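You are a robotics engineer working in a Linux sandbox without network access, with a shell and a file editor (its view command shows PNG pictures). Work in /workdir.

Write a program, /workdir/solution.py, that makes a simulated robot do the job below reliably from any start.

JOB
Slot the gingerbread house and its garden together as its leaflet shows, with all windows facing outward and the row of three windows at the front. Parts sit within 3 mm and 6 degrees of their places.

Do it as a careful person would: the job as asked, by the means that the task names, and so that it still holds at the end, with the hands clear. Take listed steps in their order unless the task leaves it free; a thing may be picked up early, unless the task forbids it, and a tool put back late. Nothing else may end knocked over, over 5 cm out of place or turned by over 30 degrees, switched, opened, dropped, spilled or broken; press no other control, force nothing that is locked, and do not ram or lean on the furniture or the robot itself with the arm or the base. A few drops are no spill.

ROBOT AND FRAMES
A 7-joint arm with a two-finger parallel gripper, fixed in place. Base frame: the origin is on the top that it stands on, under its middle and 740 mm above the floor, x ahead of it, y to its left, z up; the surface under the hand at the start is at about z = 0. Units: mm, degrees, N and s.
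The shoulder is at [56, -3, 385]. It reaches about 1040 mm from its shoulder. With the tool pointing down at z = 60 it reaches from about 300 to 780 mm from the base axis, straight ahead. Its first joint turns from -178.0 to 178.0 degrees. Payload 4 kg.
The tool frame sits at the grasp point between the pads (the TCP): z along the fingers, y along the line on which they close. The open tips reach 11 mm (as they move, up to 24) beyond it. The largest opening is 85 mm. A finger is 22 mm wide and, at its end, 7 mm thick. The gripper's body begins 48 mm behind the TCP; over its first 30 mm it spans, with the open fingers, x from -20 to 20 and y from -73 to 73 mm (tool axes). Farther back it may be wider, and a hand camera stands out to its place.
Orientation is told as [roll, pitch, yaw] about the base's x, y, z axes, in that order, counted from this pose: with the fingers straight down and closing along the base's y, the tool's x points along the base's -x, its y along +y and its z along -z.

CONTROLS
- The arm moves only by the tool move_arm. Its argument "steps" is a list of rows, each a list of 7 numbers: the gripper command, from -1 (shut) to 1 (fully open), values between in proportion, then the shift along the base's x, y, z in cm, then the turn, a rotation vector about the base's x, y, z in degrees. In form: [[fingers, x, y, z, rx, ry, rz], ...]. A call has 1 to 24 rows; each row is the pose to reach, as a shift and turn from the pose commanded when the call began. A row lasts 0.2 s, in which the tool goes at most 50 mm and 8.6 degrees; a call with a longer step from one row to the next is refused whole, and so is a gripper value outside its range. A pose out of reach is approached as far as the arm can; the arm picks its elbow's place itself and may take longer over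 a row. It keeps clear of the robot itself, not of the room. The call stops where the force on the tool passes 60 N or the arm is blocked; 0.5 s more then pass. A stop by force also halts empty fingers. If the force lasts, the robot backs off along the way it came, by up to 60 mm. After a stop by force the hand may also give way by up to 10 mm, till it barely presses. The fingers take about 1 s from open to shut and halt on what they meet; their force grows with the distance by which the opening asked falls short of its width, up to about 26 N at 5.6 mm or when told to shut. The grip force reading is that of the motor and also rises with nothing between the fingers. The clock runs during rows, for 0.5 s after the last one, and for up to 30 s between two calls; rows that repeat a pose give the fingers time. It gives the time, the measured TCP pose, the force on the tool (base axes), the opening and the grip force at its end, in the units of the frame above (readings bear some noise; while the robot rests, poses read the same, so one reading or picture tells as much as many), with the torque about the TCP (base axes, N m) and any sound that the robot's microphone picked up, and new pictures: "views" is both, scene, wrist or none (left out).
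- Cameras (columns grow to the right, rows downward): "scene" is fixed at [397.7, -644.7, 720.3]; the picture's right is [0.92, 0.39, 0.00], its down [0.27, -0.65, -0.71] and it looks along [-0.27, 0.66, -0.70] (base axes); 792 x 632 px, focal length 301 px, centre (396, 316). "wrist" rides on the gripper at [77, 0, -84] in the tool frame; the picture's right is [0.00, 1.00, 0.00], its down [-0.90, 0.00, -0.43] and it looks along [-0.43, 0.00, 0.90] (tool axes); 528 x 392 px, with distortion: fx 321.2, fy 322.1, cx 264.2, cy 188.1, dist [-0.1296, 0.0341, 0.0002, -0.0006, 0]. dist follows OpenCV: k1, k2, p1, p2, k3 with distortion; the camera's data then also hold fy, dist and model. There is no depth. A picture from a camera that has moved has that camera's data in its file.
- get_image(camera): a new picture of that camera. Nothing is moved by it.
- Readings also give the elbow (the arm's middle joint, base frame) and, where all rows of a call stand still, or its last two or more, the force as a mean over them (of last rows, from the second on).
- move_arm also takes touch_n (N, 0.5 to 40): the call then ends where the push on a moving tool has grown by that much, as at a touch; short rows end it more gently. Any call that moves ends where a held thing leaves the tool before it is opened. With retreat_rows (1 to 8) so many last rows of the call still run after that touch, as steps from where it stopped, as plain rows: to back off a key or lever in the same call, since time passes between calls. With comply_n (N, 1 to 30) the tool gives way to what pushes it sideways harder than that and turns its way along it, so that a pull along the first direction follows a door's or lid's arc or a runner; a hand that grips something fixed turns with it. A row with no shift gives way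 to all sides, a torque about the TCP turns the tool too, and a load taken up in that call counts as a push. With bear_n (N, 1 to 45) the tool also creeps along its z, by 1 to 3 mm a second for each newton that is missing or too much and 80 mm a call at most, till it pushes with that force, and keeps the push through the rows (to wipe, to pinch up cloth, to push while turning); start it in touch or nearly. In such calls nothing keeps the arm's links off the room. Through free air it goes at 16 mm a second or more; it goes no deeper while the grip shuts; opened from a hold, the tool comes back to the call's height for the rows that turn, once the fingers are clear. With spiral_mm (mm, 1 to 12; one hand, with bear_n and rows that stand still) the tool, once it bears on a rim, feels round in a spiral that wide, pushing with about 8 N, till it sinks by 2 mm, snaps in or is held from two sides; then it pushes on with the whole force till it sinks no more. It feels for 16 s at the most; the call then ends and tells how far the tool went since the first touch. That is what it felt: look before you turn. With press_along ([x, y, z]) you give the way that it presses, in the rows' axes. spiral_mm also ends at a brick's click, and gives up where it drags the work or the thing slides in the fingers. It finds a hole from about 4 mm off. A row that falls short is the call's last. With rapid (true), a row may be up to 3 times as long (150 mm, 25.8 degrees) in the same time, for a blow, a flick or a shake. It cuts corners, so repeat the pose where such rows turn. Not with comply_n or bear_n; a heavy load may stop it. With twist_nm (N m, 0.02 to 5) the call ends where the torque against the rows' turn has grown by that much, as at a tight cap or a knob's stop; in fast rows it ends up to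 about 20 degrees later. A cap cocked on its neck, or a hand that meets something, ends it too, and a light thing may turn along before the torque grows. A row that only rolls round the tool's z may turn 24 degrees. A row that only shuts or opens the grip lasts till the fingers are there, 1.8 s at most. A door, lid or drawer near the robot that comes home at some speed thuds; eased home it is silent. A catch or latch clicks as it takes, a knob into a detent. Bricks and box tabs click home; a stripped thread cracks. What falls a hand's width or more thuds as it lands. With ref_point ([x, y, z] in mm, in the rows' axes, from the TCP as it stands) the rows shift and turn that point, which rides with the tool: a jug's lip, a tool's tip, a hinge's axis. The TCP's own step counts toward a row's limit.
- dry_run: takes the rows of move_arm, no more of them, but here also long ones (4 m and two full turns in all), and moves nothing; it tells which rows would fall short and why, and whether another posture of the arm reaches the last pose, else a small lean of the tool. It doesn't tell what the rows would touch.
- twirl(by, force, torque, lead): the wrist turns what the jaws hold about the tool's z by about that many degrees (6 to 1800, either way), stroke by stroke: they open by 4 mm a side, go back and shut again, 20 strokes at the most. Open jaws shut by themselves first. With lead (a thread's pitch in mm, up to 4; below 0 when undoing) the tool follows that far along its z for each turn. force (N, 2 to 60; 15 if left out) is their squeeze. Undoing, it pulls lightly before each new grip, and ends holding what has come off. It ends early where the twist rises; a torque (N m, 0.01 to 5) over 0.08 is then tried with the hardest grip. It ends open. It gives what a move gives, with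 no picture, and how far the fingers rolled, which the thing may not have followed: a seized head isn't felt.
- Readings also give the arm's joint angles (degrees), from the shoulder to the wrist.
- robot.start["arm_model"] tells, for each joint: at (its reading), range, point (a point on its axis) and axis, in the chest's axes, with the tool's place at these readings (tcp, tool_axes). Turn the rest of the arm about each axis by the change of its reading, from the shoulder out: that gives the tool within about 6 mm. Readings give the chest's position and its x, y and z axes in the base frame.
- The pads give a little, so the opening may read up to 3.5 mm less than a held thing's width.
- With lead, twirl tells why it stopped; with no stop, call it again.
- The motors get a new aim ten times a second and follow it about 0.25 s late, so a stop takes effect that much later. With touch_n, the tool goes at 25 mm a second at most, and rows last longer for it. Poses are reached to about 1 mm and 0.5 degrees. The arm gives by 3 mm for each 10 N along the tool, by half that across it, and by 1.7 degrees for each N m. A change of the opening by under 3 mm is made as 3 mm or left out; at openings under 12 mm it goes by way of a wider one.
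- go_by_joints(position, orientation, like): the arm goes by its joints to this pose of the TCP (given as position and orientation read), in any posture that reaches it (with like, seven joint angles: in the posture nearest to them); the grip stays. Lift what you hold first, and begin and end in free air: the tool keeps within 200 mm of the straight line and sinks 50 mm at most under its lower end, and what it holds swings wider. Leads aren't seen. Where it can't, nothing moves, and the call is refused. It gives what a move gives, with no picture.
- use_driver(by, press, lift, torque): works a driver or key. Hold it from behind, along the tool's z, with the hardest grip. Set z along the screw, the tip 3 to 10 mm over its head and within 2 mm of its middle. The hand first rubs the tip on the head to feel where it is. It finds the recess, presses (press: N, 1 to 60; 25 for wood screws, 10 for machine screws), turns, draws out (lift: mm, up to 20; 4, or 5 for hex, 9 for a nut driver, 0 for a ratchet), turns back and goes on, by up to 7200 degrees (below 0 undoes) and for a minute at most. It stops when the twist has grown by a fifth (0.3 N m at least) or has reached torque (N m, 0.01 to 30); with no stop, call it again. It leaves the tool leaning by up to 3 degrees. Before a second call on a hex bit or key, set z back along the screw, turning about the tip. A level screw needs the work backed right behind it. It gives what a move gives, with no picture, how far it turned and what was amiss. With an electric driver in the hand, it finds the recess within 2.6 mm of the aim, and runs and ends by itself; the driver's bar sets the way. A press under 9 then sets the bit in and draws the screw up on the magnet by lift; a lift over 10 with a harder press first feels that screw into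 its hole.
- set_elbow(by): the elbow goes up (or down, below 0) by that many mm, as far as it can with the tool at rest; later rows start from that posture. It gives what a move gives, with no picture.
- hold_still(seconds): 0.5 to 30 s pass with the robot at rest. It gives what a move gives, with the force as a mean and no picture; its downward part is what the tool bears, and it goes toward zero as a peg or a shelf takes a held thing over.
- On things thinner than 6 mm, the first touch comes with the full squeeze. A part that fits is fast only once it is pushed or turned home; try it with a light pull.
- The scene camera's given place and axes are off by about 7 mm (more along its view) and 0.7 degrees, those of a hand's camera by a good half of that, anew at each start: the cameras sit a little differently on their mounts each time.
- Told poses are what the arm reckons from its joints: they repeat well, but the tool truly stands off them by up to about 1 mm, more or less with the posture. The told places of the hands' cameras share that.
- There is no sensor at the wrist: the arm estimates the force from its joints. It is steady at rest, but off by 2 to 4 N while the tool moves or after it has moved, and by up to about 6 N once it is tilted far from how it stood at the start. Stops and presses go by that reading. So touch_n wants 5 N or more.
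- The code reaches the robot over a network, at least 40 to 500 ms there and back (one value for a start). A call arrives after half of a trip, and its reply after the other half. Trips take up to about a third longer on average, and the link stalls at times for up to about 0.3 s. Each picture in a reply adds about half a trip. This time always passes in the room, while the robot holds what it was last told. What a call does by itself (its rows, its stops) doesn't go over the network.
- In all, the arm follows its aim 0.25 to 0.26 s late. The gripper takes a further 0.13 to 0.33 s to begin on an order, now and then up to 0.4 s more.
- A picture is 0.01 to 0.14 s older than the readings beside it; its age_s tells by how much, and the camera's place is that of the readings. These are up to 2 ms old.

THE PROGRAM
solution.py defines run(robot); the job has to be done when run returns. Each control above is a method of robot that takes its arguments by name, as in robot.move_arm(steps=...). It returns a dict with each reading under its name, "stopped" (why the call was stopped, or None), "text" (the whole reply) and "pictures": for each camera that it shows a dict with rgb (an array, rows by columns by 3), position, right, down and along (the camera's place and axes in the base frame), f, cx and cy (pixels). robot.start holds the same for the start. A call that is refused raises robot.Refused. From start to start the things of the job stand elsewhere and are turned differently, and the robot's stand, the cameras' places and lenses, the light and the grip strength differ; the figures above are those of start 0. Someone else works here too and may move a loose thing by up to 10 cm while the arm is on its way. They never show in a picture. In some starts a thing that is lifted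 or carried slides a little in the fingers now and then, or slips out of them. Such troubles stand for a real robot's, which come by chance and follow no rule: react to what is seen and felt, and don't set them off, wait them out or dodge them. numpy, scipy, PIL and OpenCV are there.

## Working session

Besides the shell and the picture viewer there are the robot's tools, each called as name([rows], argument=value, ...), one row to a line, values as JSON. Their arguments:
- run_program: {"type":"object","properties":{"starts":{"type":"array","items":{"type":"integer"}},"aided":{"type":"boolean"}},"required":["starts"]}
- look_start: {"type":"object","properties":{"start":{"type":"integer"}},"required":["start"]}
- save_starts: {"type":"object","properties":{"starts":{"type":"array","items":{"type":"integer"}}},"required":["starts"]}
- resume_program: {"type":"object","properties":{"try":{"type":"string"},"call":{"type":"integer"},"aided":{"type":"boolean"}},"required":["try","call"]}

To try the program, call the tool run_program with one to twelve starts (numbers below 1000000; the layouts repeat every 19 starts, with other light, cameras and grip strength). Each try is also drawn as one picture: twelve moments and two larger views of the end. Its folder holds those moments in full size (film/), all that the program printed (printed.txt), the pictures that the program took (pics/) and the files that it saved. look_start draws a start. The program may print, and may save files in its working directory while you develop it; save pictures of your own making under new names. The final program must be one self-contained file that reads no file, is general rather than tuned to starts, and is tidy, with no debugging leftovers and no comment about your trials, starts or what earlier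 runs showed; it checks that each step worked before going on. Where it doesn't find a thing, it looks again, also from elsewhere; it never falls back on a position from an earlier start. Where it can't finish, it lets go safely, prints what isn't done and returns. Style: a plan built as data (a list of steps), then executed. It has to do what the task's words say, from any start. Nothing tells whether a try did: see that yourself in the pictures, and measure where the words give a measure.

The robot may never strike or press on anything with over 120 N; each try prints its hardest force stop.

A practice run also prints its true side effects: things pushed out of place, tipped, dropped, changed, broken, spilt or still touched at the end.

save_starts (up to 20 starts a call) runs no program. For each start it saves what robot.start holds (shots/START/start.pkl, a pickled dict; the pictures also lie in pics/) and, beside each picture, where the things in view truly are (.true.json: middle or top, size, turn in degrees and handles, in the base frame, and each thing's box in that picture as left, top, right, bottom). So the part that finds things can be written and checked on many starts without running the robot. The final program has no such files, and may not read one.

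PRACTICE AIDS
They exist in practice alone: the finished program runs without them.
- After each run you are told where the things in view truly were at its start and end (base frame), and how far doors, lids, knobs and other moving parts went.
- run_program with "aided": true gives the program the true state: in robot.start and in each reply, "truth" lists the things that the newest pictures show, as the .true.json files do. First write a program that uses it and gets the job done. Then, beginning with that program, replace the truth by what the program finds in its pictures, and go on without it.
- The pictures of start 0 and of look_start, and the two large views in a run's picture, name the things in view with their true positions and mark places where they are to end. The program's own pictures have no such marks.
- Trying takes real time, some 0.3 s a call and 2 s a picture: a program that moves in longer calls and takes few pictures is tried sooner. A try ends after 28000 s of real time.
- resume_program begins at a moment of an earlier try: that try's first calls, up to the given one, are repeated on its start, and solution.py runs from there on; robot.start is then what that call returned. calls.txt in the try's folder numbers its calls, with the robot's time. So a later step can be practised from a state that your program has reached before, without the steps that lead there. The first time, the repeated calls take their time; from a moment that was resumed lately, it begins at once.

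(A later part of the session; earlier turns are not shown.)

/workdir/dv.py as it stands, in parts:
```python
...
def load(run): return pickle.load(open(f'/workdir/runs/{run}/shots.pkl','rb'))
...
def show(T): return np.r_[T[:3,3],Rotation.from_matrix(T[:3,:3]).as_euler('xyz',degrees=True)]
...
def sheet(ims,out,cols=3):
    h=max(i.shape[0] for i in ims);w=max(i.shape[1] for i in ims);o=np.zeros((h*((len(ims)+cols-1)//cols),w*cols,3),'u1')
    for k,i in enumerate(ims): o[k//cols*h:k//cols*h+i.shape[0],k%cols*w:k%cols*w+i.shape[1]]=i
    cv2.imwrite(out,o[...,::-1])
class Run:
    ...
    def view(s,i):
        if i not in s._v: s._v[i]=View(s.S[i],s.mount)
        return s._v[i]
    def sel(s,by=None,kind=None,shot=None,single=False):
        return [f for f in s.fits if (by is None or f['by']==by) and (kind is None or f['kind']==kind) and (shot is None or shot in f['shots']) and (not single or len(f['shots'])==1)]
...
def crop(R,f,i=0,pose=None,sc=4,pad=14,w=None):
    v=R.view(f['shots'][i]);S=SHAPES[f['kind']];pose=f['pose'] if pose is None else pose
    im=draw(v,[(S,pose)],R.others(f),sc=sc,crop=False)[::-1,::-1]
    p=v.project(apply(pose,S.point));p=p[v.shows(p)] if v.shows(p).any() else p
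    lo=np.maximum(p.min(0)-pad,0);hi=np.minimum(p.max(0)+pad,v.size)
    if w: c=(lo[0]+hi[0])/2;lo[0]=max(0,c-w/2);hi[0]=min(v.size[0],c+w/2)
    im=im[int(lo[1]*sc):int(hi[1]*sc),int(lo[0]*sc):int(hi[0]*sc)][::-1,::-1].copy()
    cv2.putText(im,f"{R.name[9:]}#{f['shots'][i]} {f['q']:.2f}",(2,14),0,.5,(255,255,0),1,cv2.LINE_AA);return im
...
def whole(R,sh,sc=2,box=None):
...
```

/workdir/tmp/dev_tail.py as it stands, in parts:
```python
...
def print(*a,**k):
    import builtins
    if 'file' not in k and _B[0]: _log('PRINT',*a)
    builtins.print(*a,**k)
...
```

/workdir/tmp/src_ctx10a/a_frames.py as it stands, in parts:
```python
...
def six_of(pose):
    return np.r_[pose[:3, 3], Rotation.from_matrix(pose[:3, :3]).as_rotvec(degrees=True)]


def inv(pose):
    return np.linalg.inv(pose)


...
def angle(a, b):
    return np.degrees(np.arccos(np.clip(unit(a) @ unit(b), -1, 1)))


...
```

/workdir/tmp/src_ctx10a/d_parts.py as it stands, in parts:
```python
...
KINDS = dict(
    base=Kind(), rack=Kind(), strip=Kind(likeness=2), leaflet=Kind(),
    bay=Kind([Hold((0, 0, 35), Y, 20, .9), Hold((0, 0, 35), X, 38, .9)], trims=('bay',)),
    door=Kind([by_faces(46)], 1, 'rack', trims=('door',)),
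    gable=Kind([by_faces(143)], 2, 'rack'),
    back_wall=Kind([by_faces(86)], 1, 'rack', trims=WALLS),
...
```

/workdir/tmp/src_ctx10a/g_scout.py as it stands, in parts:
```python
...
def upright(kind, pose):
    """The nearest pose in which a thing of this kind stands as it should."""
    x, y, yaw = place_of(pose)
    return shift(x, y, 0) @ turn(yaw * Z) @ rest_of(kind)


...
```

```bash
cd /workdir; cat src/h_builder*; cat tmp/dev_tail.py
```

```text
# ---------------------------------------------------------------- building

STEPS = {step.name: step for step in PLAN}
STILL = (.2, .6, .2, .5, .2, .6)    # how far a part may be from where it was gripped, in the tool's axes
SLID = (4, .6, 5, .6, 7, .6)
PECKS = ((0, 0), (0, .5), (0, -.5), (1, 0), (-1, 0), (0, .9), (0, -.9))


class Builder(Scout):
    """Carries out the steps of the plan."""

    def __init__(self, robot):
        super().__init__(robot)
        self.placed, self.origins = {}, {}
        self.first_grasp = None

    def assemble(self, step):
        for _ in range(5):
            try:
                self.put_back()
                if self.base.lost:
                    self.find_again(self.base)
                part = self.pick(step)
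                self.insert(step)
                self.release(step)
                if step.snug:
                    self.press_home(step, part)
                self.check(step, part)
                return
            except Missing:
                raise
            except Trouble as trouble:
                print(f'{step.name}: {trouble}')
        raise Trouble(f"the {step.name} wouldn't go in")

    def withdraw(self):
        """Set down what the hand still holds, and lift it clear."""
        for _ in range(2):
            with suppress(Trouble):
                self.put_back()
        self.arm.rise()

    # taking a part

    def handling(self, step, part, place):
        return plan_handling(self.room, part, place, self.entry(step), step.approach)

    def choose(self, step):
        """Of parts that are alike, take the one that leaves the best handling for all of them."""
        steps = [other for other in PLAN if other.kind == step.kind and other.name not in self.placed]
        parts = [part for part in self.room.all(step.kind) if part not in self.placed.values()]
        for part in parts:
            if part.lost:
                self.find_again(part)
        parts = [part for part in parts if part.holder is self.base] or parts
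        choices = [[self.handling(other, part, part.pose) for other, part in zip(steps, order)]
                   for order in permutations(parts)]
        best = min(choices, key=lambda choice: choice[0].cost + sum(min(later.cost, 1000) for later in choice[1:]))[0]
        return best.part or parts[0]

    def inspect(self, part):
        """See that a part and the loose things near it are where they were, and which way it faces."""
        trims, sides = KINDS[part.kind].trims, (0, 180) if KINDS[part.kind].trims or part.holder else (0, 90, 180, 270)
        for _ in range(3):
            view = self.look_closely(part, heading(part.pose[:3, 1]) + np.array(sides), 55 if trims else 65)
            there = self.track(part, view)
            for thing in self.room.things:
                if thing is not part and self.in_plain_view(thing, view) and not self.track(thing, view):
                    self.find_again(thing)
            if not there:
                self.find_again(part)
            elif not trims or self.read_trim(part, view):
                return
            else:
                sides = (0,)

    def read_trim(self, part, view):
        """Tell by its trim which way a part faces, and which of the walls it is. Returns whether the picture settles that."""
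        side = unit(apply(inv(part.pose), view.camera[:3, 3]))[1]
        if abs(side) < .2:
            return False
        towards = part.pose @ turn(180 * Z * (side > 0))
        twins = [twin for kind in KINDS[part.kind].trims for twin in self.room.all(kind) if twin not in self.placed.values()]
        contrasts = [trim_contrast(view, twin.shape, towards) for twin in twins]
        if max(contrasts) < 1.35:
            part.pose = towards @ turn(180 * Z)
            return len(twins) == 1
        twin = twins[np.argmax(contrasts)]
        part.pose, part.kind, twin.kind = towards, twin.kind, part.kind
        return True

    def look_closely(self, part, bearings, dip):
        self.arm.opening = 0
        return self.look_at(part.middle + part.shape.radius / 4 * Z, 260 + part.shape.radius * .7, bearings, dip)

    def in_plain_view(self, thing, view):
        if thing.holder or not KINDS[thing.kind].holds:
            return False
        points = apply(thing.pose, thing.shape.spot[:40])
        nearest = view.trace(unit(points - view.camera[:3, 3]), [(thing.shape, thing.pose)] + self.room.scene(thing))[1]
        return (view.shows(view.project(points)) & (nearest == 0)).mean() > .9

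    def pick(self, step):
        part = self.choose(step)
        self.inspect(part)
        if part.kind != step.kind:
            part = self.choose(step)
            self.inspect(part)
        if self.handling(step, part, part.pose).cost == np.inf:
            self.shunt(step, part)
            self.inspect(part)
        self.take(self.handling(step, part, part.pose), step.marks[0] + 10 if part.holder is self.base else 25)
        return part

    def shunt(self, step, part):
        """Set a part down anew, turned or at a place that has come free, since no grasp suits both its place and its seat."""
        holder = self.holder_of(part.kind)
        places = [place.pose for place in (part, *self.origins.values()) if place.holder is holder]
        spots = [upright(part.kind, place) @ turn(yaw * Z) for place in places for yaw in range(0, 360, 180 if holder else 90)]
        options = [(plan_handling(self.room, part, part.pose, spot), spot) for spot in spots
                   if self.room.vacant(apply(spot, 1.1 * part.shape.cloud)[:, :2], part, holder).all()]
        handling, spot = min(options, key=lambda option: option[0].cost + self.handling(step, part, option[1]).cost,
                             default=(Handling(np.inf), None))
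        self.take(handling, 25)
        self.origins[part].pose = spot
        self.put_back()

    def take(self, handling, lift):
        if handling.cost == np.inf:
            raise Trouble('the hand has no room to take it and put it in')
        part, hold, grasp = handling.part, handling.hold, handling.grasp
        seen = part.pose = part.pose @ handling.turned
        self.arm.opening = hold.opening
        self.travel(part.pose @ shift(hold.hover * Z) @ grasp)
        for attempt in range(4):
            view = self.view()
            if not self.track(part, view, 1.2, seen):
                self.move([seen @ shift(hold.hover * Z) @ grasp], speed=.3)
                raise Trouble("it isn't where it was")
            off = six_of(inv(view.tool) @ part.pose @ grasp)
            if attempt == 3 or (abs(off) < (1.2, .6, 1.2, 1.5, 2, 1.5)).all():
                break
            aim = part.pose @ grasp @ inv(view.tool) @ self.arm.aim
            self.move([shift(8 * part.pose[:3, 2]) @ aim, aim], speed=.3, hold=1, look=True)
        self.squeeze(hold)
        self.grasp = self.first_grasp = grasp @ inv(motion(off * (1, 0, 1, 0, 1, 0)))
        if part.holder is not self.base:
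            self.origins[part] = Thing(part.kind, self.arm.aim @ inv(self.grasp), part.holder)
        self.held, self.hold, part.holder = part, hold, None
        self.move([shift(lift * part.pose[:3, 2]) @ self.arm.aim], speed=.15, hold=1, look=True)
        self.see_held(self.view())

    def squeeze(self, hold):
        """Close the fingers till they hold the part lightly."""
        for harder in (0, 0, .1, .1, .2, .3, .4, .6, .9, 1.3, 1.8, 2.4):
            self.arm.follow([], hold=5, opening=hold.width - hold.bite - harder)
            if self.arm.grips(hold.force):
                return
            self.arm.follow([], hold=3, opening=hold.opening)
        self.arm.rise()
        raise Trouble('the fingers closed on nothing')

    def see_held(self, view):
        """Note how the part sits in the fingers. Returns whether the picture shows that."""
        part, pinch, due = self.held, self.grasp @ shift(14 * Z), view.tool @ inv(self.grasp)
        found = fit([view], part.shape, due, about(pinch, STILL), self.room.scene(part), (4, 2))
        if found.quality < .7:
            slid = hunt([view], part.shape, due, about(pinch, SLID), self.room.scene(part))
            if slid.quality > max(found.quality + .2, .5):
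                found, self.grasp = slid, inv(slid.pose) @ view.tool
            if found is slid or found.quality < .5:
                self.check_grip()
        part.pose = found.pose
        return found.quality > .3

    def put_back(self):
        """Set a held part down where it came from, feeling for the groove or hole that it stood in."""
        if not self.held:
            return
        part, origin = self.held, self.origins[self.held]
        self.travel(origin.pose @ shift(30 * Z) @ self.grasp)
        for aside in (0, 0, 1, -1, 2, -2, 3, -3) if origin.holder else (0, 0):
            self.descend(origin.pose @ shift(0, aside, 15) @ self.grasp, origin.pose, .15)
            self.see_held(self.view())
            if self.enter(origin.pose, (7,)):
                break
        self.let_go()
        part.pose, part.holder = origin.pose, origin.holder
        self.arm.rise()

    # putting it in

    def seat(self, step):
        """Where a part belongs, given how the parts that carry it stand."""
        seat = self.base.pose @ step.seat
        due, real = [], []
        for name in step.hosts:
            if name in self.placed:
                host = inv(step.seat) @ STEPS[name].seat
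                contact = inv(host)[:3, 3] * (1, 0, 1)
                due.append(apply(host, contact))
                real.append(apply(inv(seat) @ self.placed[name].pose, contact))
        if not due:
            return seat
        yaw = (heading(real[-1] - real[0]) - heading(due[-1] - due[0]) + 180) % 360 - 180
        return seat @ shift(np.mean(real, 0) - np.mean(due, 0)) @ turn(yaw * Z)

    def entry(self, step):
        """Where the hand brings a part to."""
        return self.seat(step) @ step.leaning

    def see_seat(self, step, view):
        """Bring the base and the step's hosts up to date: first as one body, then one by one."""
        hosts = [self.placed[name] for name in step.hosts]
        self.room.move(self.base, upright('base', self.base.pose))
        base = fit([view], self.base.shape, self.base.pose, (1.5, 1.5, .5, .15, .15, .4), self.room.scene(self.base, *hosts),
                   (8, 3, 2), riders=[(host.shape, host.pose) for host in hosts])
        if base.edges < .45 and base.count > 60:
            self.base.lost = True
            raise Trouble("the base isn't where it was")
        self.room.move(self.base, base.pose)
        for name, host in zip(step.hosts, hosts):
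            found = fit([view], host.shape, host.pose, (.5, .5, .3, .25, .15, .8), self.room.scene(host), (4, 2),
                        self.seat(STEPS[name]))
            host.pose = found.pose if found.quality > .3 else host.pose

    def measure(self, step):
        """From a new picture: the seat, and the held part's pose as told from it."""
        view = self.view()
        seen, slip = self.see_held(view), six_of(inv(self.first_grasp) @ self.grasp)
        if not seen or norm(slip[:3]) > 10 or norm(slip[3:]) > 12:
            raise Trouble('it has slid in the fingers')
        self.see_seat(step, view)
        return self.entry(step), inv(self.entry(step)) @ self.held.pose

    def insert(self, step):
        self.travel(self.entry(step) @ shift(step.way[0]) @ self.grasp)
        for offset in step.approach[1:]:
            seat, pose = self.measure(step)
            self.descend(seat @ shift(offset) @ inv(seat @ pose) @ self.arm.aim, seat, .25)
        for peck in PECKS:
            self.line_up(step, shift(*peck, step.marks[0]))
            top = self.arm.aim
            if self.enter(self.entry(step), step.marks[1:], step.snug):
                return
            self.descend(top, seat, .15)
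        raise Trouble("it won't enter its seat")

    def descend(self, aim, seat, speed):
        """Come to a pose from above, so that the joints lag as they will when the part goes in."""
        self.move([shift(8 * seat[:3, 2]) @ turn(.15 * Z) @ aim, aim], speed=speed, hold=1, look=True)

    def line_up(self, step, goal):
        """Correct the part's place at the gate. The wrist's joints stick a little, so slight turns are left alone."""
        for gain in (1, .9, .8, .7, .6, .6, .5, 0):
            seat, pose = self.measure(step)
            off = six_of(inv(goal) @ pose)
            off[3:] *= abs(off[3:]) > (.7, .7, max(.4, 20 / (step.span + 5)))
            if not gain or (abs(off) <= np.array((.5, .25, 1, 0, 0, 0)) * (1.6 - .6 * gain)).all():
                return
            self.descend(seat @ goal @ motion(-gain * off) @ inv(seat @ goal) @ self.arm.aim, seat, .12)

    def enter(self, seat, marks, snug=0):
        """Lower the part from mark to mark and home. Returns whether it kept up with the hand's aim all the way."""
        top, height = self.arm.aim, (inv(seat) @ self.held.pose)[2, 3]
        for mark in marks + (0,):
            self.arm.follow([shift((mark - height) * seat[:3, 2]) @ top], speed=.08, hold=1, look=True, touch_n=8)
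            seen, off = self.see_held(self.view()), six_of(inv(seat) @ self.held.pose)
            if not seen or off[2] > max(mark + 1.4, 2.5, snug) or norm(off[3:5]) > 6:
                return False
        return True

    def release(self, step):
        seat, home, self.held.holder = self.entry(step), self.arm.aim, self.base
        self.let_go()
        self.move([seat @ shift(offset) @ inv(seat) @ home for offset in step.way[::-1]], speed=.3)

    def press_home(self, step, part):
        """Press on a part's top with the shut fingers, a little harder each time, till it is seen to be down."""
        hand = frame(part.shape.high[2] * Z, self.first_grasp[:3, 0], self.first_grasp[:3, 2]) @ shift(-fingertip(0) * Z)
        for beyond in (3, 4.5, 6):
            above, below = [self.seat(step) @ shift(height * Z) @ hand for height in (20, -beyond)]
            self.arm.opening = 0
            self.travel(above)
            self.arm.follow([below], speed=.08, hold=2)
            self.move([above], speed=.3)
            if self.see_placed(step, part)[2] < 1.6:
                return

    def see_placed(self, step, part):
        """How far a part is from its seat. Unless the first picture shows it there, it is seen from more sides."""
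        inward = np.sign((on_base(0, 39, 0) - step.seat)[:2, 3] @ step.seat[:2, 1] + .1)
        views, off = [], None
        for aside in (0, 60, -60, 180):
            before = self.base.pose
            views.append(self.look_closely(part, [heading(inward * self.seat(step)[:3, 1]) + aside], 50))
            self.see_seat(step, views[-1])
            for earlier in views[:-1]:
                earlier.camera = self.base.pose @ inv(before) @ earlier.camera
            seat, others = self.seat(step), self.room.scene(part)
            found = fit(views, part.shape, seat, (.4, .4, 2, 2, 2, 1.5), others, (6, 3, 2))
            if found.quality < .6:
                found = max(found, hunt(views, part.shape, seat @ shift(5 * Z), (3, 3, 6, 5, 5, 5), others),
                            key=lambda other: other.quality + .15 * (other is found))
            if found.quality > .45:
                part.pose, off = found.pose, six_of(inv(seat) @ found.pose)
                if norm(off[:3]) < 2 and norm(off[3:]) < 4:
                    break
        if off is None:
            part.lost = True
            raise Trouble("it isn't in its place")
        return off

    def check(self, step, part):
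        off = self.see_placed(step, part)
        if norm(off[:3]) > 2.8 or norm(off[3:]) > 5.5:
            raise Trouble("it doesn't sit in its place")
        self.placed[step.name] = part


def run(robot):
    builder = Builder(robot)
    try:
        builder.survey()
        for step in PLAN:
            builder.assemble(step)
    except Trouble as trouble:
        print('Not done:', ', '.join(step.name for step in PLAN if step.name not in builder.placed), f'({trouble})')
    builder.withdraw()


# ---- development wrapper
import pickle as _p, time as _t, sys as _s, traceback as _tb
np.set_printoptions(precision=2,suppress=True,linewidth=200)
_FITS=[];_NAME={id(s):k for k,s in SHAPES.items()};_B=[None]
class Rec:
    def __init__(s,r): s.r=r;s.start=r.start;s.Refused=r.Refused;s.shots=[];s.log=[]
    def __getattr__(s,n):
        def f(**k):
            try: o=getattr(s.r,n)(**k)
            except s.r.Refused as e: _log('  refused',n,str(e)[:80]);raise
            if 'wrist' in (o.get('pictures') or {}): o['shot']=len(s.shots);s.shots.append(o)
            if o.get('stopped'): _log('  STOP',n,o['stopped'][:90],o['wrist_force'],o['width'],o['grasp_force'])
            s.log.append((n,k,{a:b for a,b in o.items() if a not in('pictures','truth')}))
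            return o
        return f
_LOG=open('dev.txt','w',buffering=1)
def _log(*a):
    r=_B[0].arm.robot if _B[0] else None
    print(f"[{len(r.log)}|{len(r.shots)-1}|{_B[0].arm.reply['time_s']:.0f}]" if r else '',*a,file=_LOG)
_vi=View.__init__
def _vinit(s,reply,mount): _vi(s,reply,mount);s.shot=reply.get('shot',-1)
View.__init__=_vinit
_fit=fit
def fit(views,shape,start,spread,others=(),spans=(8,3),prior=None,**kw):
    f=_fit(views,shape,start,spread,others,spans,prior,**kw)
    fr=_s._getframe(1)
    while fr.f_code.co_name.startswith('<') or fr.f_code.co_name=='hunt': fr=fr.f_back
    _FITS.append(dict(by=fr.f_code.co_name,shots=[v.shot for v in views],kind=_NAME[id(shape)],start=start,spread=spread,others=[(_NAME[id(a)],b) for a,b in others],riders=[(_NAME[id(a)],b) for a,b in kw.get('riders',())],spans=spans,prior=prior,pose=f.pose,q=f.quality,e=f.edges,c=f.colours,n=f.count,cov=f.spread))
    return f
def _wrap(cls,name,after):
    old=getattr(cls,name)
    def new(s,*a,**k):
        n=len(_FITS);t=_t.process_time()
        try: o=old(s,*a,**k)
        except Trouble as e: _log(' !',name,e,[(f['kind'],round(f['q'],2)) for f in _FITS[n:][-5:]]);raise
        after(s,a,o,_FITS[n:],_t.process_time()-t);return o
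    setattr(cls,name,new)
_q=lambda F:' '.join(f"{f['kind'][:5]}{f['q']:.2f}/{f['n']}" for f in F)
_wrap(Scout,'calibrate',lambda s,a,o,F,t:_log('calib',six_of(inv(told_mount(s.arm.robot.start))@s.mount),place_of(s.base.pose),sum(f['q']>.5 and f['n']>200 for f in F[len(F)//2:])))
_wrap(Scout,'search',lambda s,a,o,F,t:_log('search',a[0],' '.join(f'{f.quality:.2f}{place_of(f.pose).round().astype(int).tolist()}'.replace(' ','') for f in o[:3]),f'{t:.1f}s'))
_wrap(Scout,'track',lambda s,a,o,F,t:_log('  track',_q(F),six_of(inv(F[0]['start'])@F[0]['pose'])))
_best=lambda F:max(F,key=lambda f:f['q'])
_wrap(Builder,'see_held',lambda s,a,o,F,t:_log('  held',_q(F[:1]),six_of(inv(F[0]['start'])@F[0]['pose']),'F',s.arm.reply['grasp_force'],'h',(inv(s.entry(_ST[0]))@s.held.pose)[2,3].round(1),'Wz',s.arm.reply['wrist_force'][2],*(['SLID' if s.held.pose is not F[0]['pose'] else 'best',round(_best(F[1:])['q'],2),six_of(inv(F[0]['start'])@_best(F[1:])['pose'])] if len(F)>1 else [])))
_wrap(Builder,'squeeze',lambda s,a,o,F,t:_log('  squeeze',round(a[0].width-s.arm.opening,1),s.arm.reply['grasp_force'],s.arm.reply['width'],'tilt',round(angle(s.arm.aim[:3,2],-Z)*np.sign(-s.arm.aim[2,0])),a[0].width))
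_wrap(Builder,'see_seat',lambda s,a,o,F,t:_log('  seat',_q(F),'off',six_of(inv(s.entry(a[0]))@s.held.pose) if s.held else '',*(['hosts',six_of(inv(s.base.pose@a[0].seat)@s.seat(a[0]))[[0,1,2,5]]] if a[0].hosts else [])))
_wrap(Builder,'enter',lambda s,a,o,F,t:_log('  ENTER',o))
_wrap(Builder,'see_placed',lambda s,a,o,F,t:_log('  sits',len(F[-1]['shots']),'views',o))
_wrap(Builder,'shunt',lambda s,a,o,F,t:_log('  SHUNTED',place_of(a[1].pose),t))
_wrap(Builder,'put_back',lambda s,a,o,F,t:F and _log('  PUT BACK'))
_wrap(Builder,'check',lambda s,a,o,F,t:_log('PLACED',a[0].name,_q([_best([f for f in F if f['kind']==a[0].kind])]),six_of(inv(s.base.pose@a[0].seat)@s.placed[a[0].name].pose)))
_wrap(Builder,'choose',lambda s,a,o,F,t:_log('choose',a[0].name,place_of(o.pose),f'{t:.1f}s'))
_ST=[None];_SNAP={}
def print(*a,**k):
    import builtins
    if 'file' not in k and _B[0]: _log('PRINT',*a)
    builtins.print(*a,**k)
_tc=trim_contrast
def trim_contrast(*a):
    c=_tc(*a);_log('  trim',round(c,2));return c
_init=Builder.__init__
def _binit(s,r): _init(s,r);_B[0]=s
Builder.__init__=_binit
_as=Builder.assemble
def _asm(s,step):
    if not set(step.hosts)<=set(s.placed): return
    _ST[0]=step;T=s.room.things;ix=lambda t:None if t is None else T.index(t)
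    _SNAP[step.name]=dict(call=len(s.arm.robot.log),mount=s.mount.copy(),things=[(t.kind,t.pose.copy(),ix(t.holder)) for t in T],placed={k:ix(t) for k,t in s.placed.items()},origins={ix(k):(o.pose.copy(),ix(o.holder)) for k,o in s.origins.items()},aim=s.arm.aim.copy(),opening=s.arm.opening)
    try: _as(s,step)
    except Missing: raise
    except Trouble as e: print('SKIP',step.name,e)
Builder.assemble=_asm
_run=run
def run(robot):
    r=Rec(robot);t=_t.time()
    try: _run(r)
    except Exception: print(_tb.format_exc()[-300:])
    b=_B[0];print('placed',len(b.placed),'calls',len(r.log),'pics',len(r.shots),'sim',b.arm.reply['time_s'],'real',round(_t.time()-t),'cpu',round(_t.process_time()))
    _p.dump(r.shots,open('shots.pkl','wb'));_p.dump(r.log,open('log.pkl','wb'))
    _p.dump(dict(mount=b.mount,snap=_SNAP,fits=_FITS,things=[(t.kind,t.pose) for t in b.room.things],placed={k:t.pose for k,t in b.placed.items()}),open('fits.pkl','wb'))

def _resume(blob,names=None):
    import base64
    d=_p.loads(base64.b64decode(blob));A=np.array
    def init(s,r):
        now=r.start;r.start=d['start'];_init(s,r);_B[0]=s;r.start=s.arm.reply=now
    def survey(s):
        s.mount=A(d['mount']);T=s.room.things=[Thing(k,A(p)) for k,p,h in d['things']];g=lambda i:None if i is None else T[i]
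        for t,(k,p,h) in zip(T,d['things']): t.holder=g(h)
        s.base=T[0];s.room.floor=0;s.placed={k:T[i] for k,i in d['placed'].items()};s.origins={T[i]:Thing(T[i].kind,A(p),g(h)) for i,(p,h) in d['origins'].items()}
        s.arm.aim=A(d['aim']);s.arm.opening=d['opening'];PLAN[:]=[st for st in PLAN if st.name not in s.placed and (names is None or st.name in names)]
    Builder.__init__=init;Builder.survey=survey
```

```bash
cd /workdir
cat dv.py; grep -n -A14 'choose front wall' runs/026_start54/dev.txt | head -60; grep -n -A10 'choose front wall' runs/026_start58/dev.txt | head -40
```

```text
import sys,pickle,numpy as np,time,json,os
np.set_printoptions(precision=2,suppress=True,linewidth=160)
import glob
open('/workdir/tmp/all_dv.py','w').write(''.join(open(f'/workdir/src/{n}.py').read() for n in 'a_frames b_shapes c_vision c_search d_parts e_arm f_room g_scout h_builder'.split()))
exec(compile(open('/workdir/tmp/all_dv.py').read(),'/workdir/tmp/all_dv.py','exec'))
def load(run): return pickle.load(open(f'/workdir/runs/{run}/shots.pkl','rb'))
def P(x,y,z,yaw): return shift(x,y,z)@turn(yaw*Z)
def show(T): return np.r_[T[:3,3],Rotation.from_matrix(T[:3,:3]).as_euler('xyz',degrees=True)]
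def draw(view,items,others=(),sc=3,crop=True,size=None):
    im=cv2.resize(((view.rgb/255)**.8*255).astype('u1'),None,fx=sc,fy=sc,interpolation=cv2.INTER_CUBIC);allp=[]
    for shape,pose in items:
        d=due_edges(view,shape,pose,list(others)+[i for i in items if i[1] is not pose])
        if not d: continue
        off,w=find_edges(view,*d[1:5],3);ok=(w*(abs(off)<1.2)).max(1)>.2
        for p,k in zip(d[1],ok): cv2.circle(im,tuple(np.round(((p+.5)*sc-.5)*8).astype(int)),10,(0,255,0) if k else (255,0,255),-1,cv2.LINE_AA,3)
        allp+=list(d[1])
    if crop and allp:
        a=np.array(allp);c=(a.min(0)+a.max(0))/2;h=(a.max(0)-a.min(0)).max()/2+12
        im=cv2.getRectSubPix(im,(int(2*h*sc),)*2,tuple(c*sc))
    if size: im=cv2.resize(im,(size,size) if crop else (size,int(size*392/528)),interpolation=cv2.INTER_AREA if im.shape[1]>size else cv2.INTER_CUBIC)
    return im[::-1,::-1]
def sheet(ims,out,cols=3):
    h=max(i.shape[0] for i in ims);w=max(i.shape[1] for i in ims);o=np.zeros((h*((len(ims)+cols-1)//cols),w*cols,3),'u1')
    for k,i in enumerate(ims): o[k//cols*h:k//cols*h+i.shape[0],k%cols*w:k%cols*w+i.shape[1]]=i
    cv2.imwrite(out,o[...,::-1])
class Run:
    def __init__(s,name):
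        s.name=name;s.S=load(name);d=pickle.load(open(f'/workdir/runs/{name}/fits.pkl','rb'));s.__dict__.update(d);s._v={}
    def view(s,i):
        if i not in s._v: s._v[i]=View(s.S[i],s.mount)
        return s._v[i]
    def sel(s,by=None,kind=None,shot=None,single=False):
        return [f for f in s.fits if (by is None or f['by']==by) and (kind is None or f['kind']==kind) and (shot is None or shot in f['shots']) and (not single or len(f['shots'])==1)]
    def others(s,f): return [(SHAPES[k],p) for k,p in f['others']]
    def refit(s,f,**k):
        a=dict(views=[s.view(i) for i in f['shots']],shape=SHAPES[f['kind']],start=f['start'],spread=f['spread'],others=s.others(f),spans=f['spans'],prior=f['prior'],riders=[(SHAPES[n],p) for n,p in f.get('riders',())]);a.update(k);return fit(**a)
    def draw(s,f,i=0,size=300,pose=None,crop=True,sc=4):
        im=draw(s.view(f['shots'][i]),[(SHAPES[f['kind']],f['pose'] if pose is None else pose)],s.others(f),sc=sc,size=size,crop=crop).copy()
        cv2.putText(im,f"{s.name[-3:]}#{f['shots'][i]} e{f['e']:.2f} c{f['c']:.2f}",(2,14),0,.5,(255,255,0),1,cv2.LINE_AA);return im
def crop(R,f,i=0,pose=None,sc=4,pad=14,w=None):
    v=R.view(f['shots'][i]);S=SHAPES[f['kind']];pose=f['pose'] if pose is None else pose
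    im=draw(v,[(S,pose)],R.others(f),sc=sc,crop=False)[::-1,::-1]
    p=v.project(apply(pose,S.point));p=p[v.shows(p)] if v.shows(p).any() else p
    lo=np.maximum(p.min(0)-pad,0);hi=np.minimum(p.max(0)+pad,v.size)
    if w: c=(lo[0]+hi[0])/2;lo[0]=max(0,c-w/2);hi[0]=min(v.size[0],c+w/2)
    im=im[int(lo[1]*sc):int(hi[1]*sc),int(lo[0]*sc):int(hi[0]*sc)][::-1,::-1].copy()
    cv2.putText(im,f"{R.name[9:]}#{f['shots'][i]} {f['q']:.2f}",(2,14),0,.5,(255,255,0),1,cv2.LINE_AA);return im
def true_of(R,shot,name,near):
    c=[t for t in R.S[shot].get('truth',[]) if name in t['name']]
    return min(c,key=lambda t:norm(np.array(t['centre'])-near)) if c else None
def raw(R,sh,x0,x1,y0,y1,sc=4,grid=10):
    im=R.S[sh]['pictures']['wrist']['rgb'][y0:y1,x0:x1,:3]
    im=cv2.resize(((im/255)**.75*255).astype('u1'),None,fx=sc,fy=sc,interpolation=cv2.INTER_NEAREST if sc>4 else cv2.INTER_CUBIC)[::-1,::-1].copy()
    if grid:
        for x in range(0,im.shape[1],grid*sc): im[::6,x]=(0,255,255)
    cv2.putText(im,f"{R.name[9:]}#{sh}",(2,14),0,.5,(255,255,0),1,cv2.LINE_AA);return im
def whole(R,sh,sc=2,box=None):
    F=[f for f in R.fits if f['shots']==[sh]];last={}
    for f in F:
        key=(f['kind'],tuple(np.round(f['pose'][:3,3]/25)))
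        if f['by']=='fit_held':
            key=f['kind']
            if key in last and last[key]['spans']==(2,2): continue
        last[key]=f
    v=R.view(sh);im=cv2.resize(((v.rgb/255)**.8*255).astype('u1'),None,fx=sc,fy=sc,interpolation=cv2.INTER_CUBIC)
    for f in last.values():
        d=due_edges(v,SHAPES[f['kind']],f['pose'],R.others(f))
        if not d: continue
        off,w=find_edges(v,*d[1:5],3);ok=(w*(abs(off)<1.2)).max(1)>.2
        for p,k in zip(d[1],ok): cv2.circle(im,tuple(np.round(((p+.5)*sc-.5)*8).astype(int)),8,(0,255,0) if k else (255,0,255),-1,cv2.LINE_AA,3)
    im=im[::-1,::-1]
    if box: im=im[int(box[2]*sc):int(box[3]*sc),int(box[0]*sc):int(box[1]*sc)]
    im=im.copy();cv2.putText(im,f"{R.name[9:]}#{sh} "+' '.join(f"{f['kind'][:5]}{f['q']:.2f}" for f in last.values()),(2,14),0,.5,(255,255,0),1,cv2.LINE_AA);return im
167:[239|95|508] choose front wall [ 140.45 -351.27   47.37] 0.0s
168-[244|96|516]   track front0.74/271 [ 1.12  2.68  1.1   2.21 -0.38 -0.45]
169-[244|96|516]   trim 2.28
170-[247|97|524]   track front0.98/181 [-0.2  -0.04  0.88  2.22 -0.47  0.21]
171-[248|98|526]   track front0.03/149 [-0.37  1.59  1.14  2.03 -0.28  0.31]
172-[249|98|528] PRINT front wall: it isn't where it was
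173:[249|98|528] choose front wall [ 139.13 -348.8    47.11] 0.0s
174-[252|99|535]   track front0.75/273 [-0.06 -0.06  1.22  2.12 -0.37 -0.16]
175-[252|99|535]   trim 2.3
176-[255|100|543]   track front0.91/181 [ 0.13 -0.11  1.05  2.13 -0.41  0.1 ]
177-[256|101|545]   track front0.01/135 [-0.07  2.24  1.28  1.7  -0.36 -0.17]
178-[257|101|547] PRINT front wall: it isn't where it was
179:[257|101|547] choose front wall [ 139.3  -348.86   47.04] 0.0s
180-[260|102|555]   track front0.72/272 [-0.36 -0.04  1.04  2.13 -0.08 -0.07]
181-[260|102|555]   trim 2.31
182-[263|103|563]   track front0.93/155 [-0.18 -4.78  0.53 -0.52 -0.02  0.03]
183-[264|104|565]   track front0.92/241 [-0.24  4.63  1.04  2.03  0.01  0.15]
184-[265|105|567]   track front0.04/228 [ 0.12  1.43  1.09  1.86 -0.1  -0.15]
185-[266|105|568] PRINT front wall: it isn't where it was
186:[266|105|568] choose front wall [ 138.9  -349.56   47.15] 0.0s
187-[269|106|576]   track front0.69/273 [ 1.12  0.47  0.84  2.2  -0.33 -0.29]
188-[269|106|576]   trim 2.29
189-[272|107|584]   track front0.93/180 [-0.66 -0.11  0.51  2.22 -0.21  0.17]
190-[273|108|586]   track front0.05/206 [ 0.09  1.86  0.88  1.75 -0.29 -0.15]
191-[274|108|588] PRINT front wall: it isn't where it was
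192:[274|108|588] choose front wall [ 138.95 -348.98   47.02] 0.0s
193-[277|109|596]   track front0.74/272 [ 0.3  -0.05  1.23  2.22 -0.28 -0.02]
194-[277|109|596]   trim 2.36
195-[280|110|604]   track front0.88/180 [-0.48  0.07  0.58  2.21 -0.16  0.11]
196-[281|111|606]   track front0.03/210 [-0.31  1.72  1.28  1.74 -0.08  0.26]
197-[282|111|608] PRINT front wall: it isn't where it was
198-[282|111|608] PRINT SKIP front wall the front wall wouldn't go in
199-[282|111|608] choose back roof [544.59 137.98 -39.61] 0.1s
200-[287|112|617]   track roof0.88/267 [ 0.07 -0.07 -0.16 -0.1   0.01 -0.09]
201-[287|112|617]   track roof0.88/317 [ 0.28 -0.37  0.46 -0.38  0.08 -0.03]
202-[287|112|617]   track pot0.81/22 [-0.31 -0.36  0.02 -0.02 -0.07  0.34]
203-[290|113|621]   track roof0.88/605 [ 0.25  0.24  0.41 -0.09  0.06  0.06]
204-[291|114|623]   track roof0.78/564 [-0.   -0.09  0.58 -0.13  0.04 -0.03]
205-[294|114|627]   squeeze 0.9 2.2 31.6 tilt 30 32
206-[295|115|628]   held roof0.72/561 [ 0.1  -1.64 -1.31 -0.3   0.06  0.05] F 2.1 h -81.8 Wz -2.8
154:[221|86|510] choose front wall [ 109.61 -395.68   46.7 ] 0.0s
155-[225|87|518]   track front0.80/243 [-1.24 -3.92  0.35 -3.84  0.02  0.04]
156-[225|87|518]   trim 2.34
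157-[228|88|525]   track front0.93/230 [ 0.19  8.52  0.87  4.76  0.14 -0.04]
158-[229|89|527]   track front0.41/189 [ 0.35 -4.51  0.13 -1.67  0.14 -0.52]
159-[230|90|529]   track front0.05/187 [ 0.13 -3.29  0.33 -3.59  0.1  -1.42]
160-[231|90|531] PRINT front wall: it isn't where it was
161:[231|90|531] choose front wall [ 109.03 -396.11   46.17] 0.0s
162-[234|91|538]   track front0.79/246 [-0.61 -1.38  0.2  -2.44 -0.02  0.34]
163-[234|91|538]   trim 2.37
164-[237|92|545]   track front0.98/197 [ 1.06  3.71  0.19 -0.29 -0.09  0.08]
165-[238|93|547]   track front0.92/236 [-0.33 -0.68  0.18 -0.49  0.01 -0.01]
166-[239|94|549]   track front0.94/237 [-0.31 -0.22  0.17 -0.59  0.18 -0.07]
167-[240|95|550]   track front0.91/237 [ 0.01  0.35  0.13 -0.51  0.07  0.02]
168-[247|95|563]   squeeze 0.8 4.8 7.6 tilt 10 8
169-[248|96|565]   held front0.96/156 [-0.25  0.17  0.06  0.    0.35 -0.09] F 5.2 h 4.8 Wz -1.7
170-[252|97|574]   held front0.76/143 [-0.26  0.34 -0.14  0.05  0.25  0.  ] F 4.5 h 139.5 Wz -1.6
171-[252|97|574]   seat base0.78/679 gable0.80/246 gable0.87/175 off [  0.19  -8.65 139.51  -0.1    0.34  -0.11] hosts [-0.01 -0.37  0.09  0.13]
```

```bash
cd /workdir; cat > tmp/v1.py <<'E'
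exec(open('/workdir/dv.py').read())
R=Run('026_start54')
for sh in (96,97,98,103,104,105):
    for f in R.sel(kind='front_wall',shot=sh): print(sh,show(f['start']),show(f['pose']),round(f['q'],2),round(f['e'],2),round(f['c'],2))
    print('  truth',[ (t['name'],t['centre'],t.get('tilt'),t.get('turn')) for t in R.S[sh].get('truth',[]) if 'front' in t['name']], 'tool',show(R.view(sh).tool))
print([t for t in R.S[96]['truth'] if 'front' in t['name']])
sheet([whole(R,s,1.5) for s in (96,97,98,103)],'tmp/o.png',2)
E
python tmp/v1.py
```

```text
96 [ 140.45 -351.27    5.      0.      0.     47.37] [ 139.24 -348.63    6.1     2.21   -0.38   46.91] 0.74 0.84 0.92
  truth [('gingerbread front wall', [142.0, -352.0, 60.0], 0, None)] tool [ 214.4 -419.   276.6 -179.9    9.5  -42.2]
97 [ 139.24 -348.63    5.      0.      0.     46.91] [ 139.13 -348.8     5.88    2.22   -0.47   47.11] 0.98 0.99 1.0
  truth [('gingerbread front wall', [142.0, -352.0, 60.0], 0, None)] tool [ 143.2 -354.4  181.  -177.7   -0.4   47. ]
98 [ 139.13 -348.8     5.      0.      0.     47.11] [ 137.71 -347.99    6.14    2.03   -0.28   47.41] 0.03 0.1 0.63
  truth [('gingerbread front wall', [142.0, -352.0, 60.0], 0, None)] tool [ 141.8 -351.8  116.2 -177.7   -0.5   47. ]
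103 [ 139.08 -349.15    5.      0.      0.     46.96] [ 142.45 -352.54    5.53   -0.52   -0.02   46.99] 0.93 0.97 0.95
  truth [('gingerbread front wall', [142.0, -352.0, 60.0], 0, None)] tool [ 143.8 -353.8  181.1 -177.8    0.    46.8]
104 [ 142.45 -352.54    5.      0.      0.     46.99] [ 138.9  -349.56    6.04    2.03    0.01   47.15] 0.92 0.98 0.9
  truth [('gingerbread front wall', [142.0, -352.0, 60.0], 0, None)] tool [ 142.  -351.9  115.6  179.5   -0.2   47.2]
105 [ 138.9  -349.56    5.      0.      0.     47.15] [ 137.94 -348.5     6.09    1.86   -0.1    47.  ] 0.04 0.13 0.63
  truth [('gingerbread front wall', [142.0, -352.0, 60.0], 0, None)] tool [ 140.8 -352.4  116.7 -177.9    0.1   47.1]
[{'name': 'gingerbread front wall', 'centre': [142.0, -352.0, 60.0], 'size': [148.0, 8.0, 109.0], 'yaw': 47.0, 'tilt': 0, 'foot_top_z': [5.0, 114.0]}]
```

View /workdir/tmp/o.png

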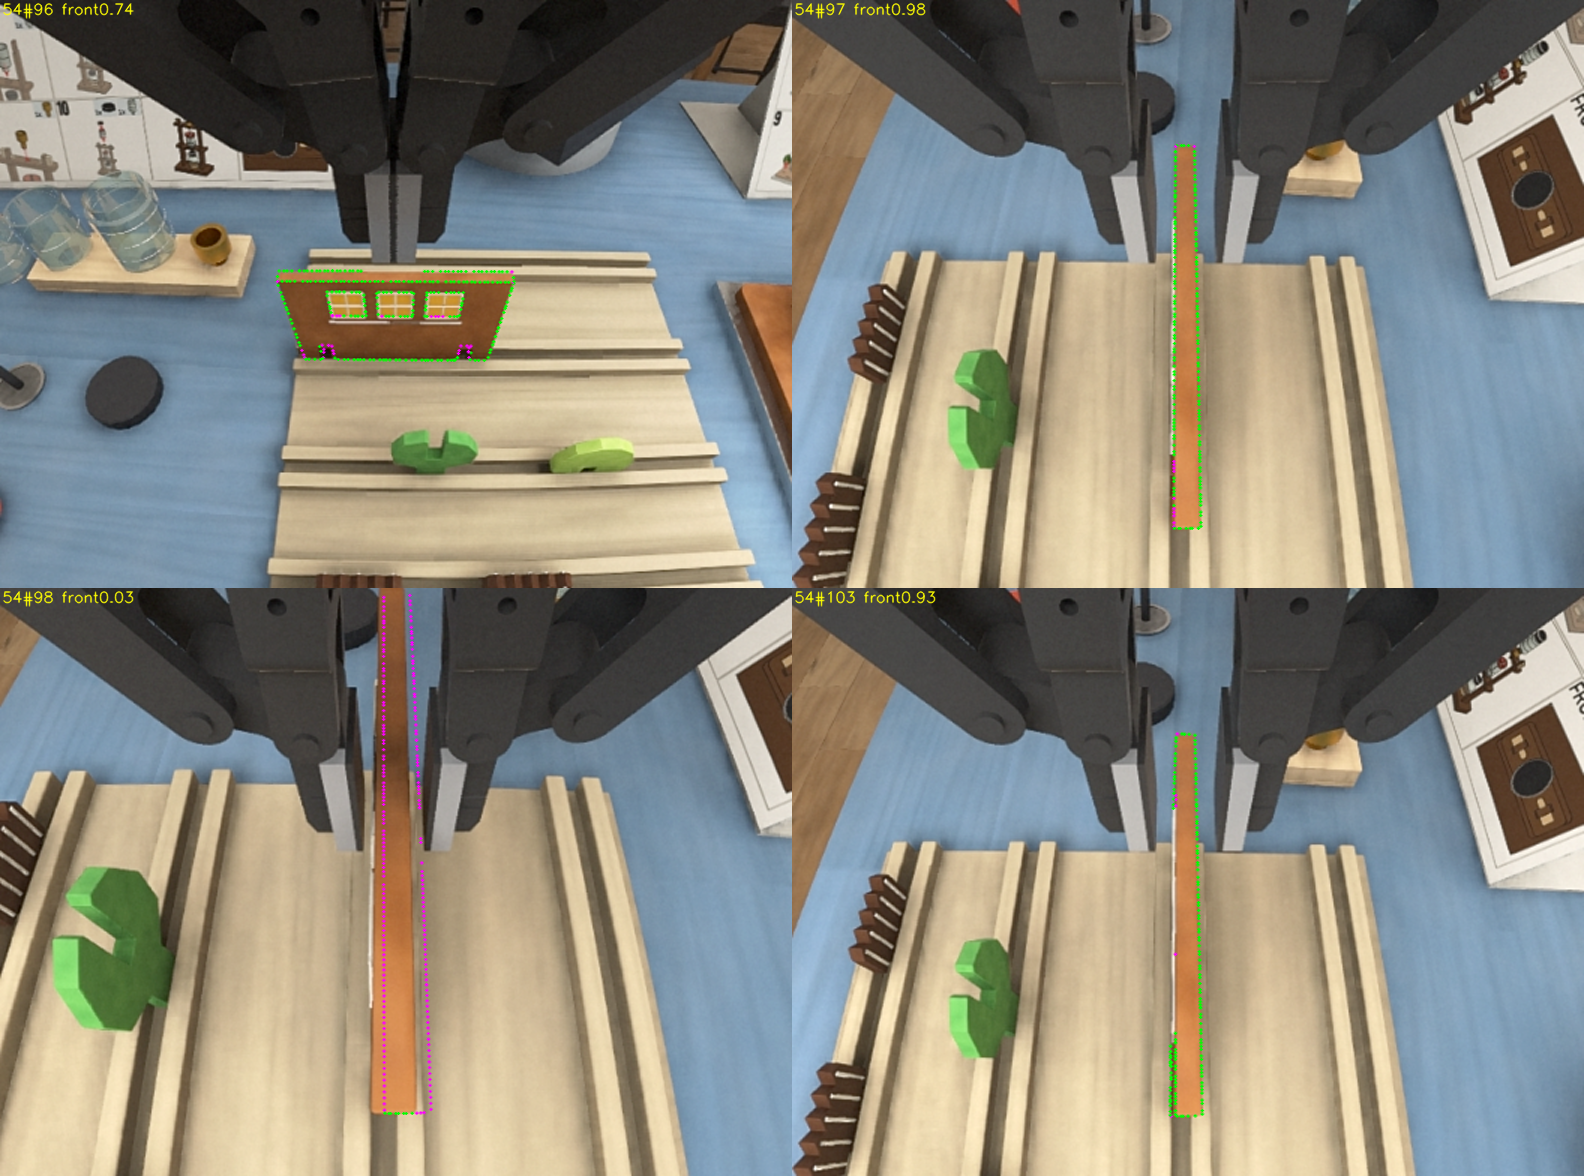

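```bash
cd /workdir; cat > tmp/v2.py <<'E'
exec(open('/workdir/dv.py').read())
import collections
D=collections.defaultdict(list)
for d in sorted(glob.glob('runs/026_*')):
    F=pickle.load(open(d+'/fits.pkl','rb'))['fits']
    for f in F:
        if f['by']=='settle' and len(f['shots'])==1 and KINDS[f['kind']].holder and f['q']>.5 and f['prior'] is None and angle(f['start'][:3,2],Z)<1:
            D[f['kind']].append((d[-2:],f['shots'][0],round(six_of(inv(upright(f['kind'],f['pose']))@f['pose'])[3],1),round(f['pose'][2,3]-5,1),round(f['q'],2)))
for k,v in D.items(): print(k,' '.join(f'{a}#{b}:{c},{d},q{e}' for a,b,c,d,e in v))
R=Run('026_start54');f=R.sel(kind='front_wall',shot=96)[0]
R2=Run('026_start58');g=R2.sel(kind='front_wall',shot=87)[0]
sheet([crop(R,f,sc=6),crop(R2,g,sc=6)],'tmp/o.png',1)
E
python tmp/v2.py
```

```text
door 52#30:1.0,0.0,q0.86 53#32:0.8,0.1,q0.79 54#36:-0.1,0.1,q0.92 55#34:0.8,-0.0,q0.88 56#29:0.1,0.1,q0.91 57#34:-0.0,-0.2,q0.89 58#32:-0.2,0.0,q0.92 59#31:-1.4,-0.0,q0.87 60#30:0.9,0.0,q0.88 61#32:-1.1,-0.0,q0.87 62#29:-0.1,0.1,q0.94 64#36:-1.3,0.1,q0.94
gable 52#43:0.5,-0.7,q0.84 52#52:-0.4,-0.5,q0.82 53#46:0.5,-0.6,q0.81 53#56:-0.4,-0.5,q0.84 54#52:-0.5,0.7,q0.83 54#68:0.5,-1.2,q0.77 55#45:0.4,-0.9,q0.82 55#56:0.3,-0.9,q0.84 56#45:-0.2,0.7,q0.85 56#56:-0.0,0.3,q0.79 57#46:0.6,-0.7,q0.72 57#58:0.5,-0.7,q0.74 58#48:0.4,-0.9,q0.82 58#60:-0.5,-0.5,q0.82 59#44:0.5,-0.7,q0.81 59#58:-0.5,-0.5,q0.8 60#48:0.6,-0.9,q0.85 60#58:0.4,-0.9,q0.86 61#41:-0.3,-0.9,q0.83 61#51:-0.5,-0.9,q0.83 62#45:-0.2,0.2,q0.86 62#56:-0.3,-0.4,q0.83 64#50:0.5,-0.6,q0.87 64#60:-0.4,-0.7,q0.87
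back_wall 52#61:-0.3,0.3,q0.58 52#62:-0.4,0.0,q0.57 53#66:0.6,0.9,q0.78 54#79:1.9,1.4,q0.81 55#67:0.5,0.6,q0.85 56#67:1.7,1.4,q0.84 57#70:1.9,2.0,q0.75 58#69:0.4,0.4,q0.83 59#70:0.5,0.7,q0.77 60#71:0.4,0.7,q0.81 61#60:0.5,0.4,q0.83 62#67:0.6,1.0,q0.93 64#70:0.8,0.5,q0.79
front_wall 52#81:-0.3,0.4,q0.81 53#85:-0.0,0.8,q0.75 54#96:2.2,1.1,q0.74 54#99:2.1,1.2,q0.75 54#102:2.1,1.0,q0.72 54#106:2.2,0.8,q0.69 54#109:2.2,1.2,q0.74 55#79:-0.4,-0.0,q0.6 56#87:-2.2,0.7,q0.74 57#84:2.0,1.8,q0.72 58#87:-3.8,0.3,q0.8 58#91:-2.4,0.2,q0.79 59#84:0.1,1.1,q0.69 60#84:-2.9,0.5,q0.81 61#81:-2.7,0.1,q0.77 62#80:-2.6,-0.5,q0.85 64#83:-0.2,0.4,q0.83
trunk 52#164:-0.1,-0.2,q0.89 53#166:0.0,-0.4,q0.81 54#177:0.1,-0.3,q0.88 55#165:0.0,-0.3,q0.89 56#169:0.2,0.1,q0.92 57#160:-0.2,-0.2,q0.86 58#180:0.0,-0.1,q0.91 59#163:0.1,-0.3,q0.86 60#178:0.2,-0.1,q0.9 61#165:-0.1,-0.3,q0.83 62#165:-0.0,-0.0,q0.93 64#197:-0.1,-0.3,q0.89
crown 52#177:-0.5,0.2,q0.78 53#178:-0.6,0.1,q0.75 54#187:0.2,-0.0,q0.88 55#176:0.2,0.0,q0.86 56#181:-0.1,-0.1,q0.81 57#176:0.1,0.1,q0.8 58#194:-0.1,0.1,q0.91 59#176:-0.3,-0.0,q0.82 60#189:-0.2,0.1,q0.78 61#177:-0.5,0.2,q0.78 62#175:0.0,0.3,q0.84 64#210:-0.1,0.2,q0.88
railing 52#191:1.1,0.2,q0.81 52#203:1.2,-0.1,q0.84 53#194:1.3,0.0,q0.83 53#204:0.9,-0.1,q0.82 54#199:-0.3,0.2,q0.86 54#214:0.3,0.4,q0.86 55#188:1.1,-0.1,q0.8 55#200:0.9,-0.2,q0.78 55#225:-0.9,-0.1,q0.86 55#225:0.7,0.0,q0.8 55#226:-1.4,0.0,q0.83 56#193:0.6,0.4,q0.9 56#205:-0.4,0.1,q0.91 57#190:0.0,0.1,q0.8 57#203:0.2,0.1,q0.84 58#206:0.5,0.4,q0.82 58#221:1.4,0.3,q0.84 59#190:0.6,-0.2,q0.84 59#202:0.2,-0.1,q0.85 60#203:1.0,-0.0,q0.87 60#213:0.9,-0.1,q0.84 61#189:1.7,0.0,q0.82 61#224:-0.3,-0.2,q0.89 61#224:0.2,-0.0,q0.82 61#225:-0.8,0.0,q0.8 61#237:-1.3,-0.1,q0.83 62#188:-0.3,0.4,q0.89 62#202:0.4,0.4,q0.86 64#221:1.0,-0.0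,q0.88 64#234:-0.7,0.3,q0.89
lamp 52#230:0.3,0.0,q0.94 53#224:0.7,0.0,q0.82 54#243:0.3,-0.0,q0.84 56#227:-0.2,0.1,q0.94 57#226:0.9,0.0,q0.89 58#242:-0.3,0.0,q0.96 59#226:-0.9,0.1,q0.92 60#234:-0.3,0.0,q0.95 61#259:0.7,-0.0,q0.87 62#227:0.2,-0.0,q0.89 64#254:0.3,0.0,q0.93
```

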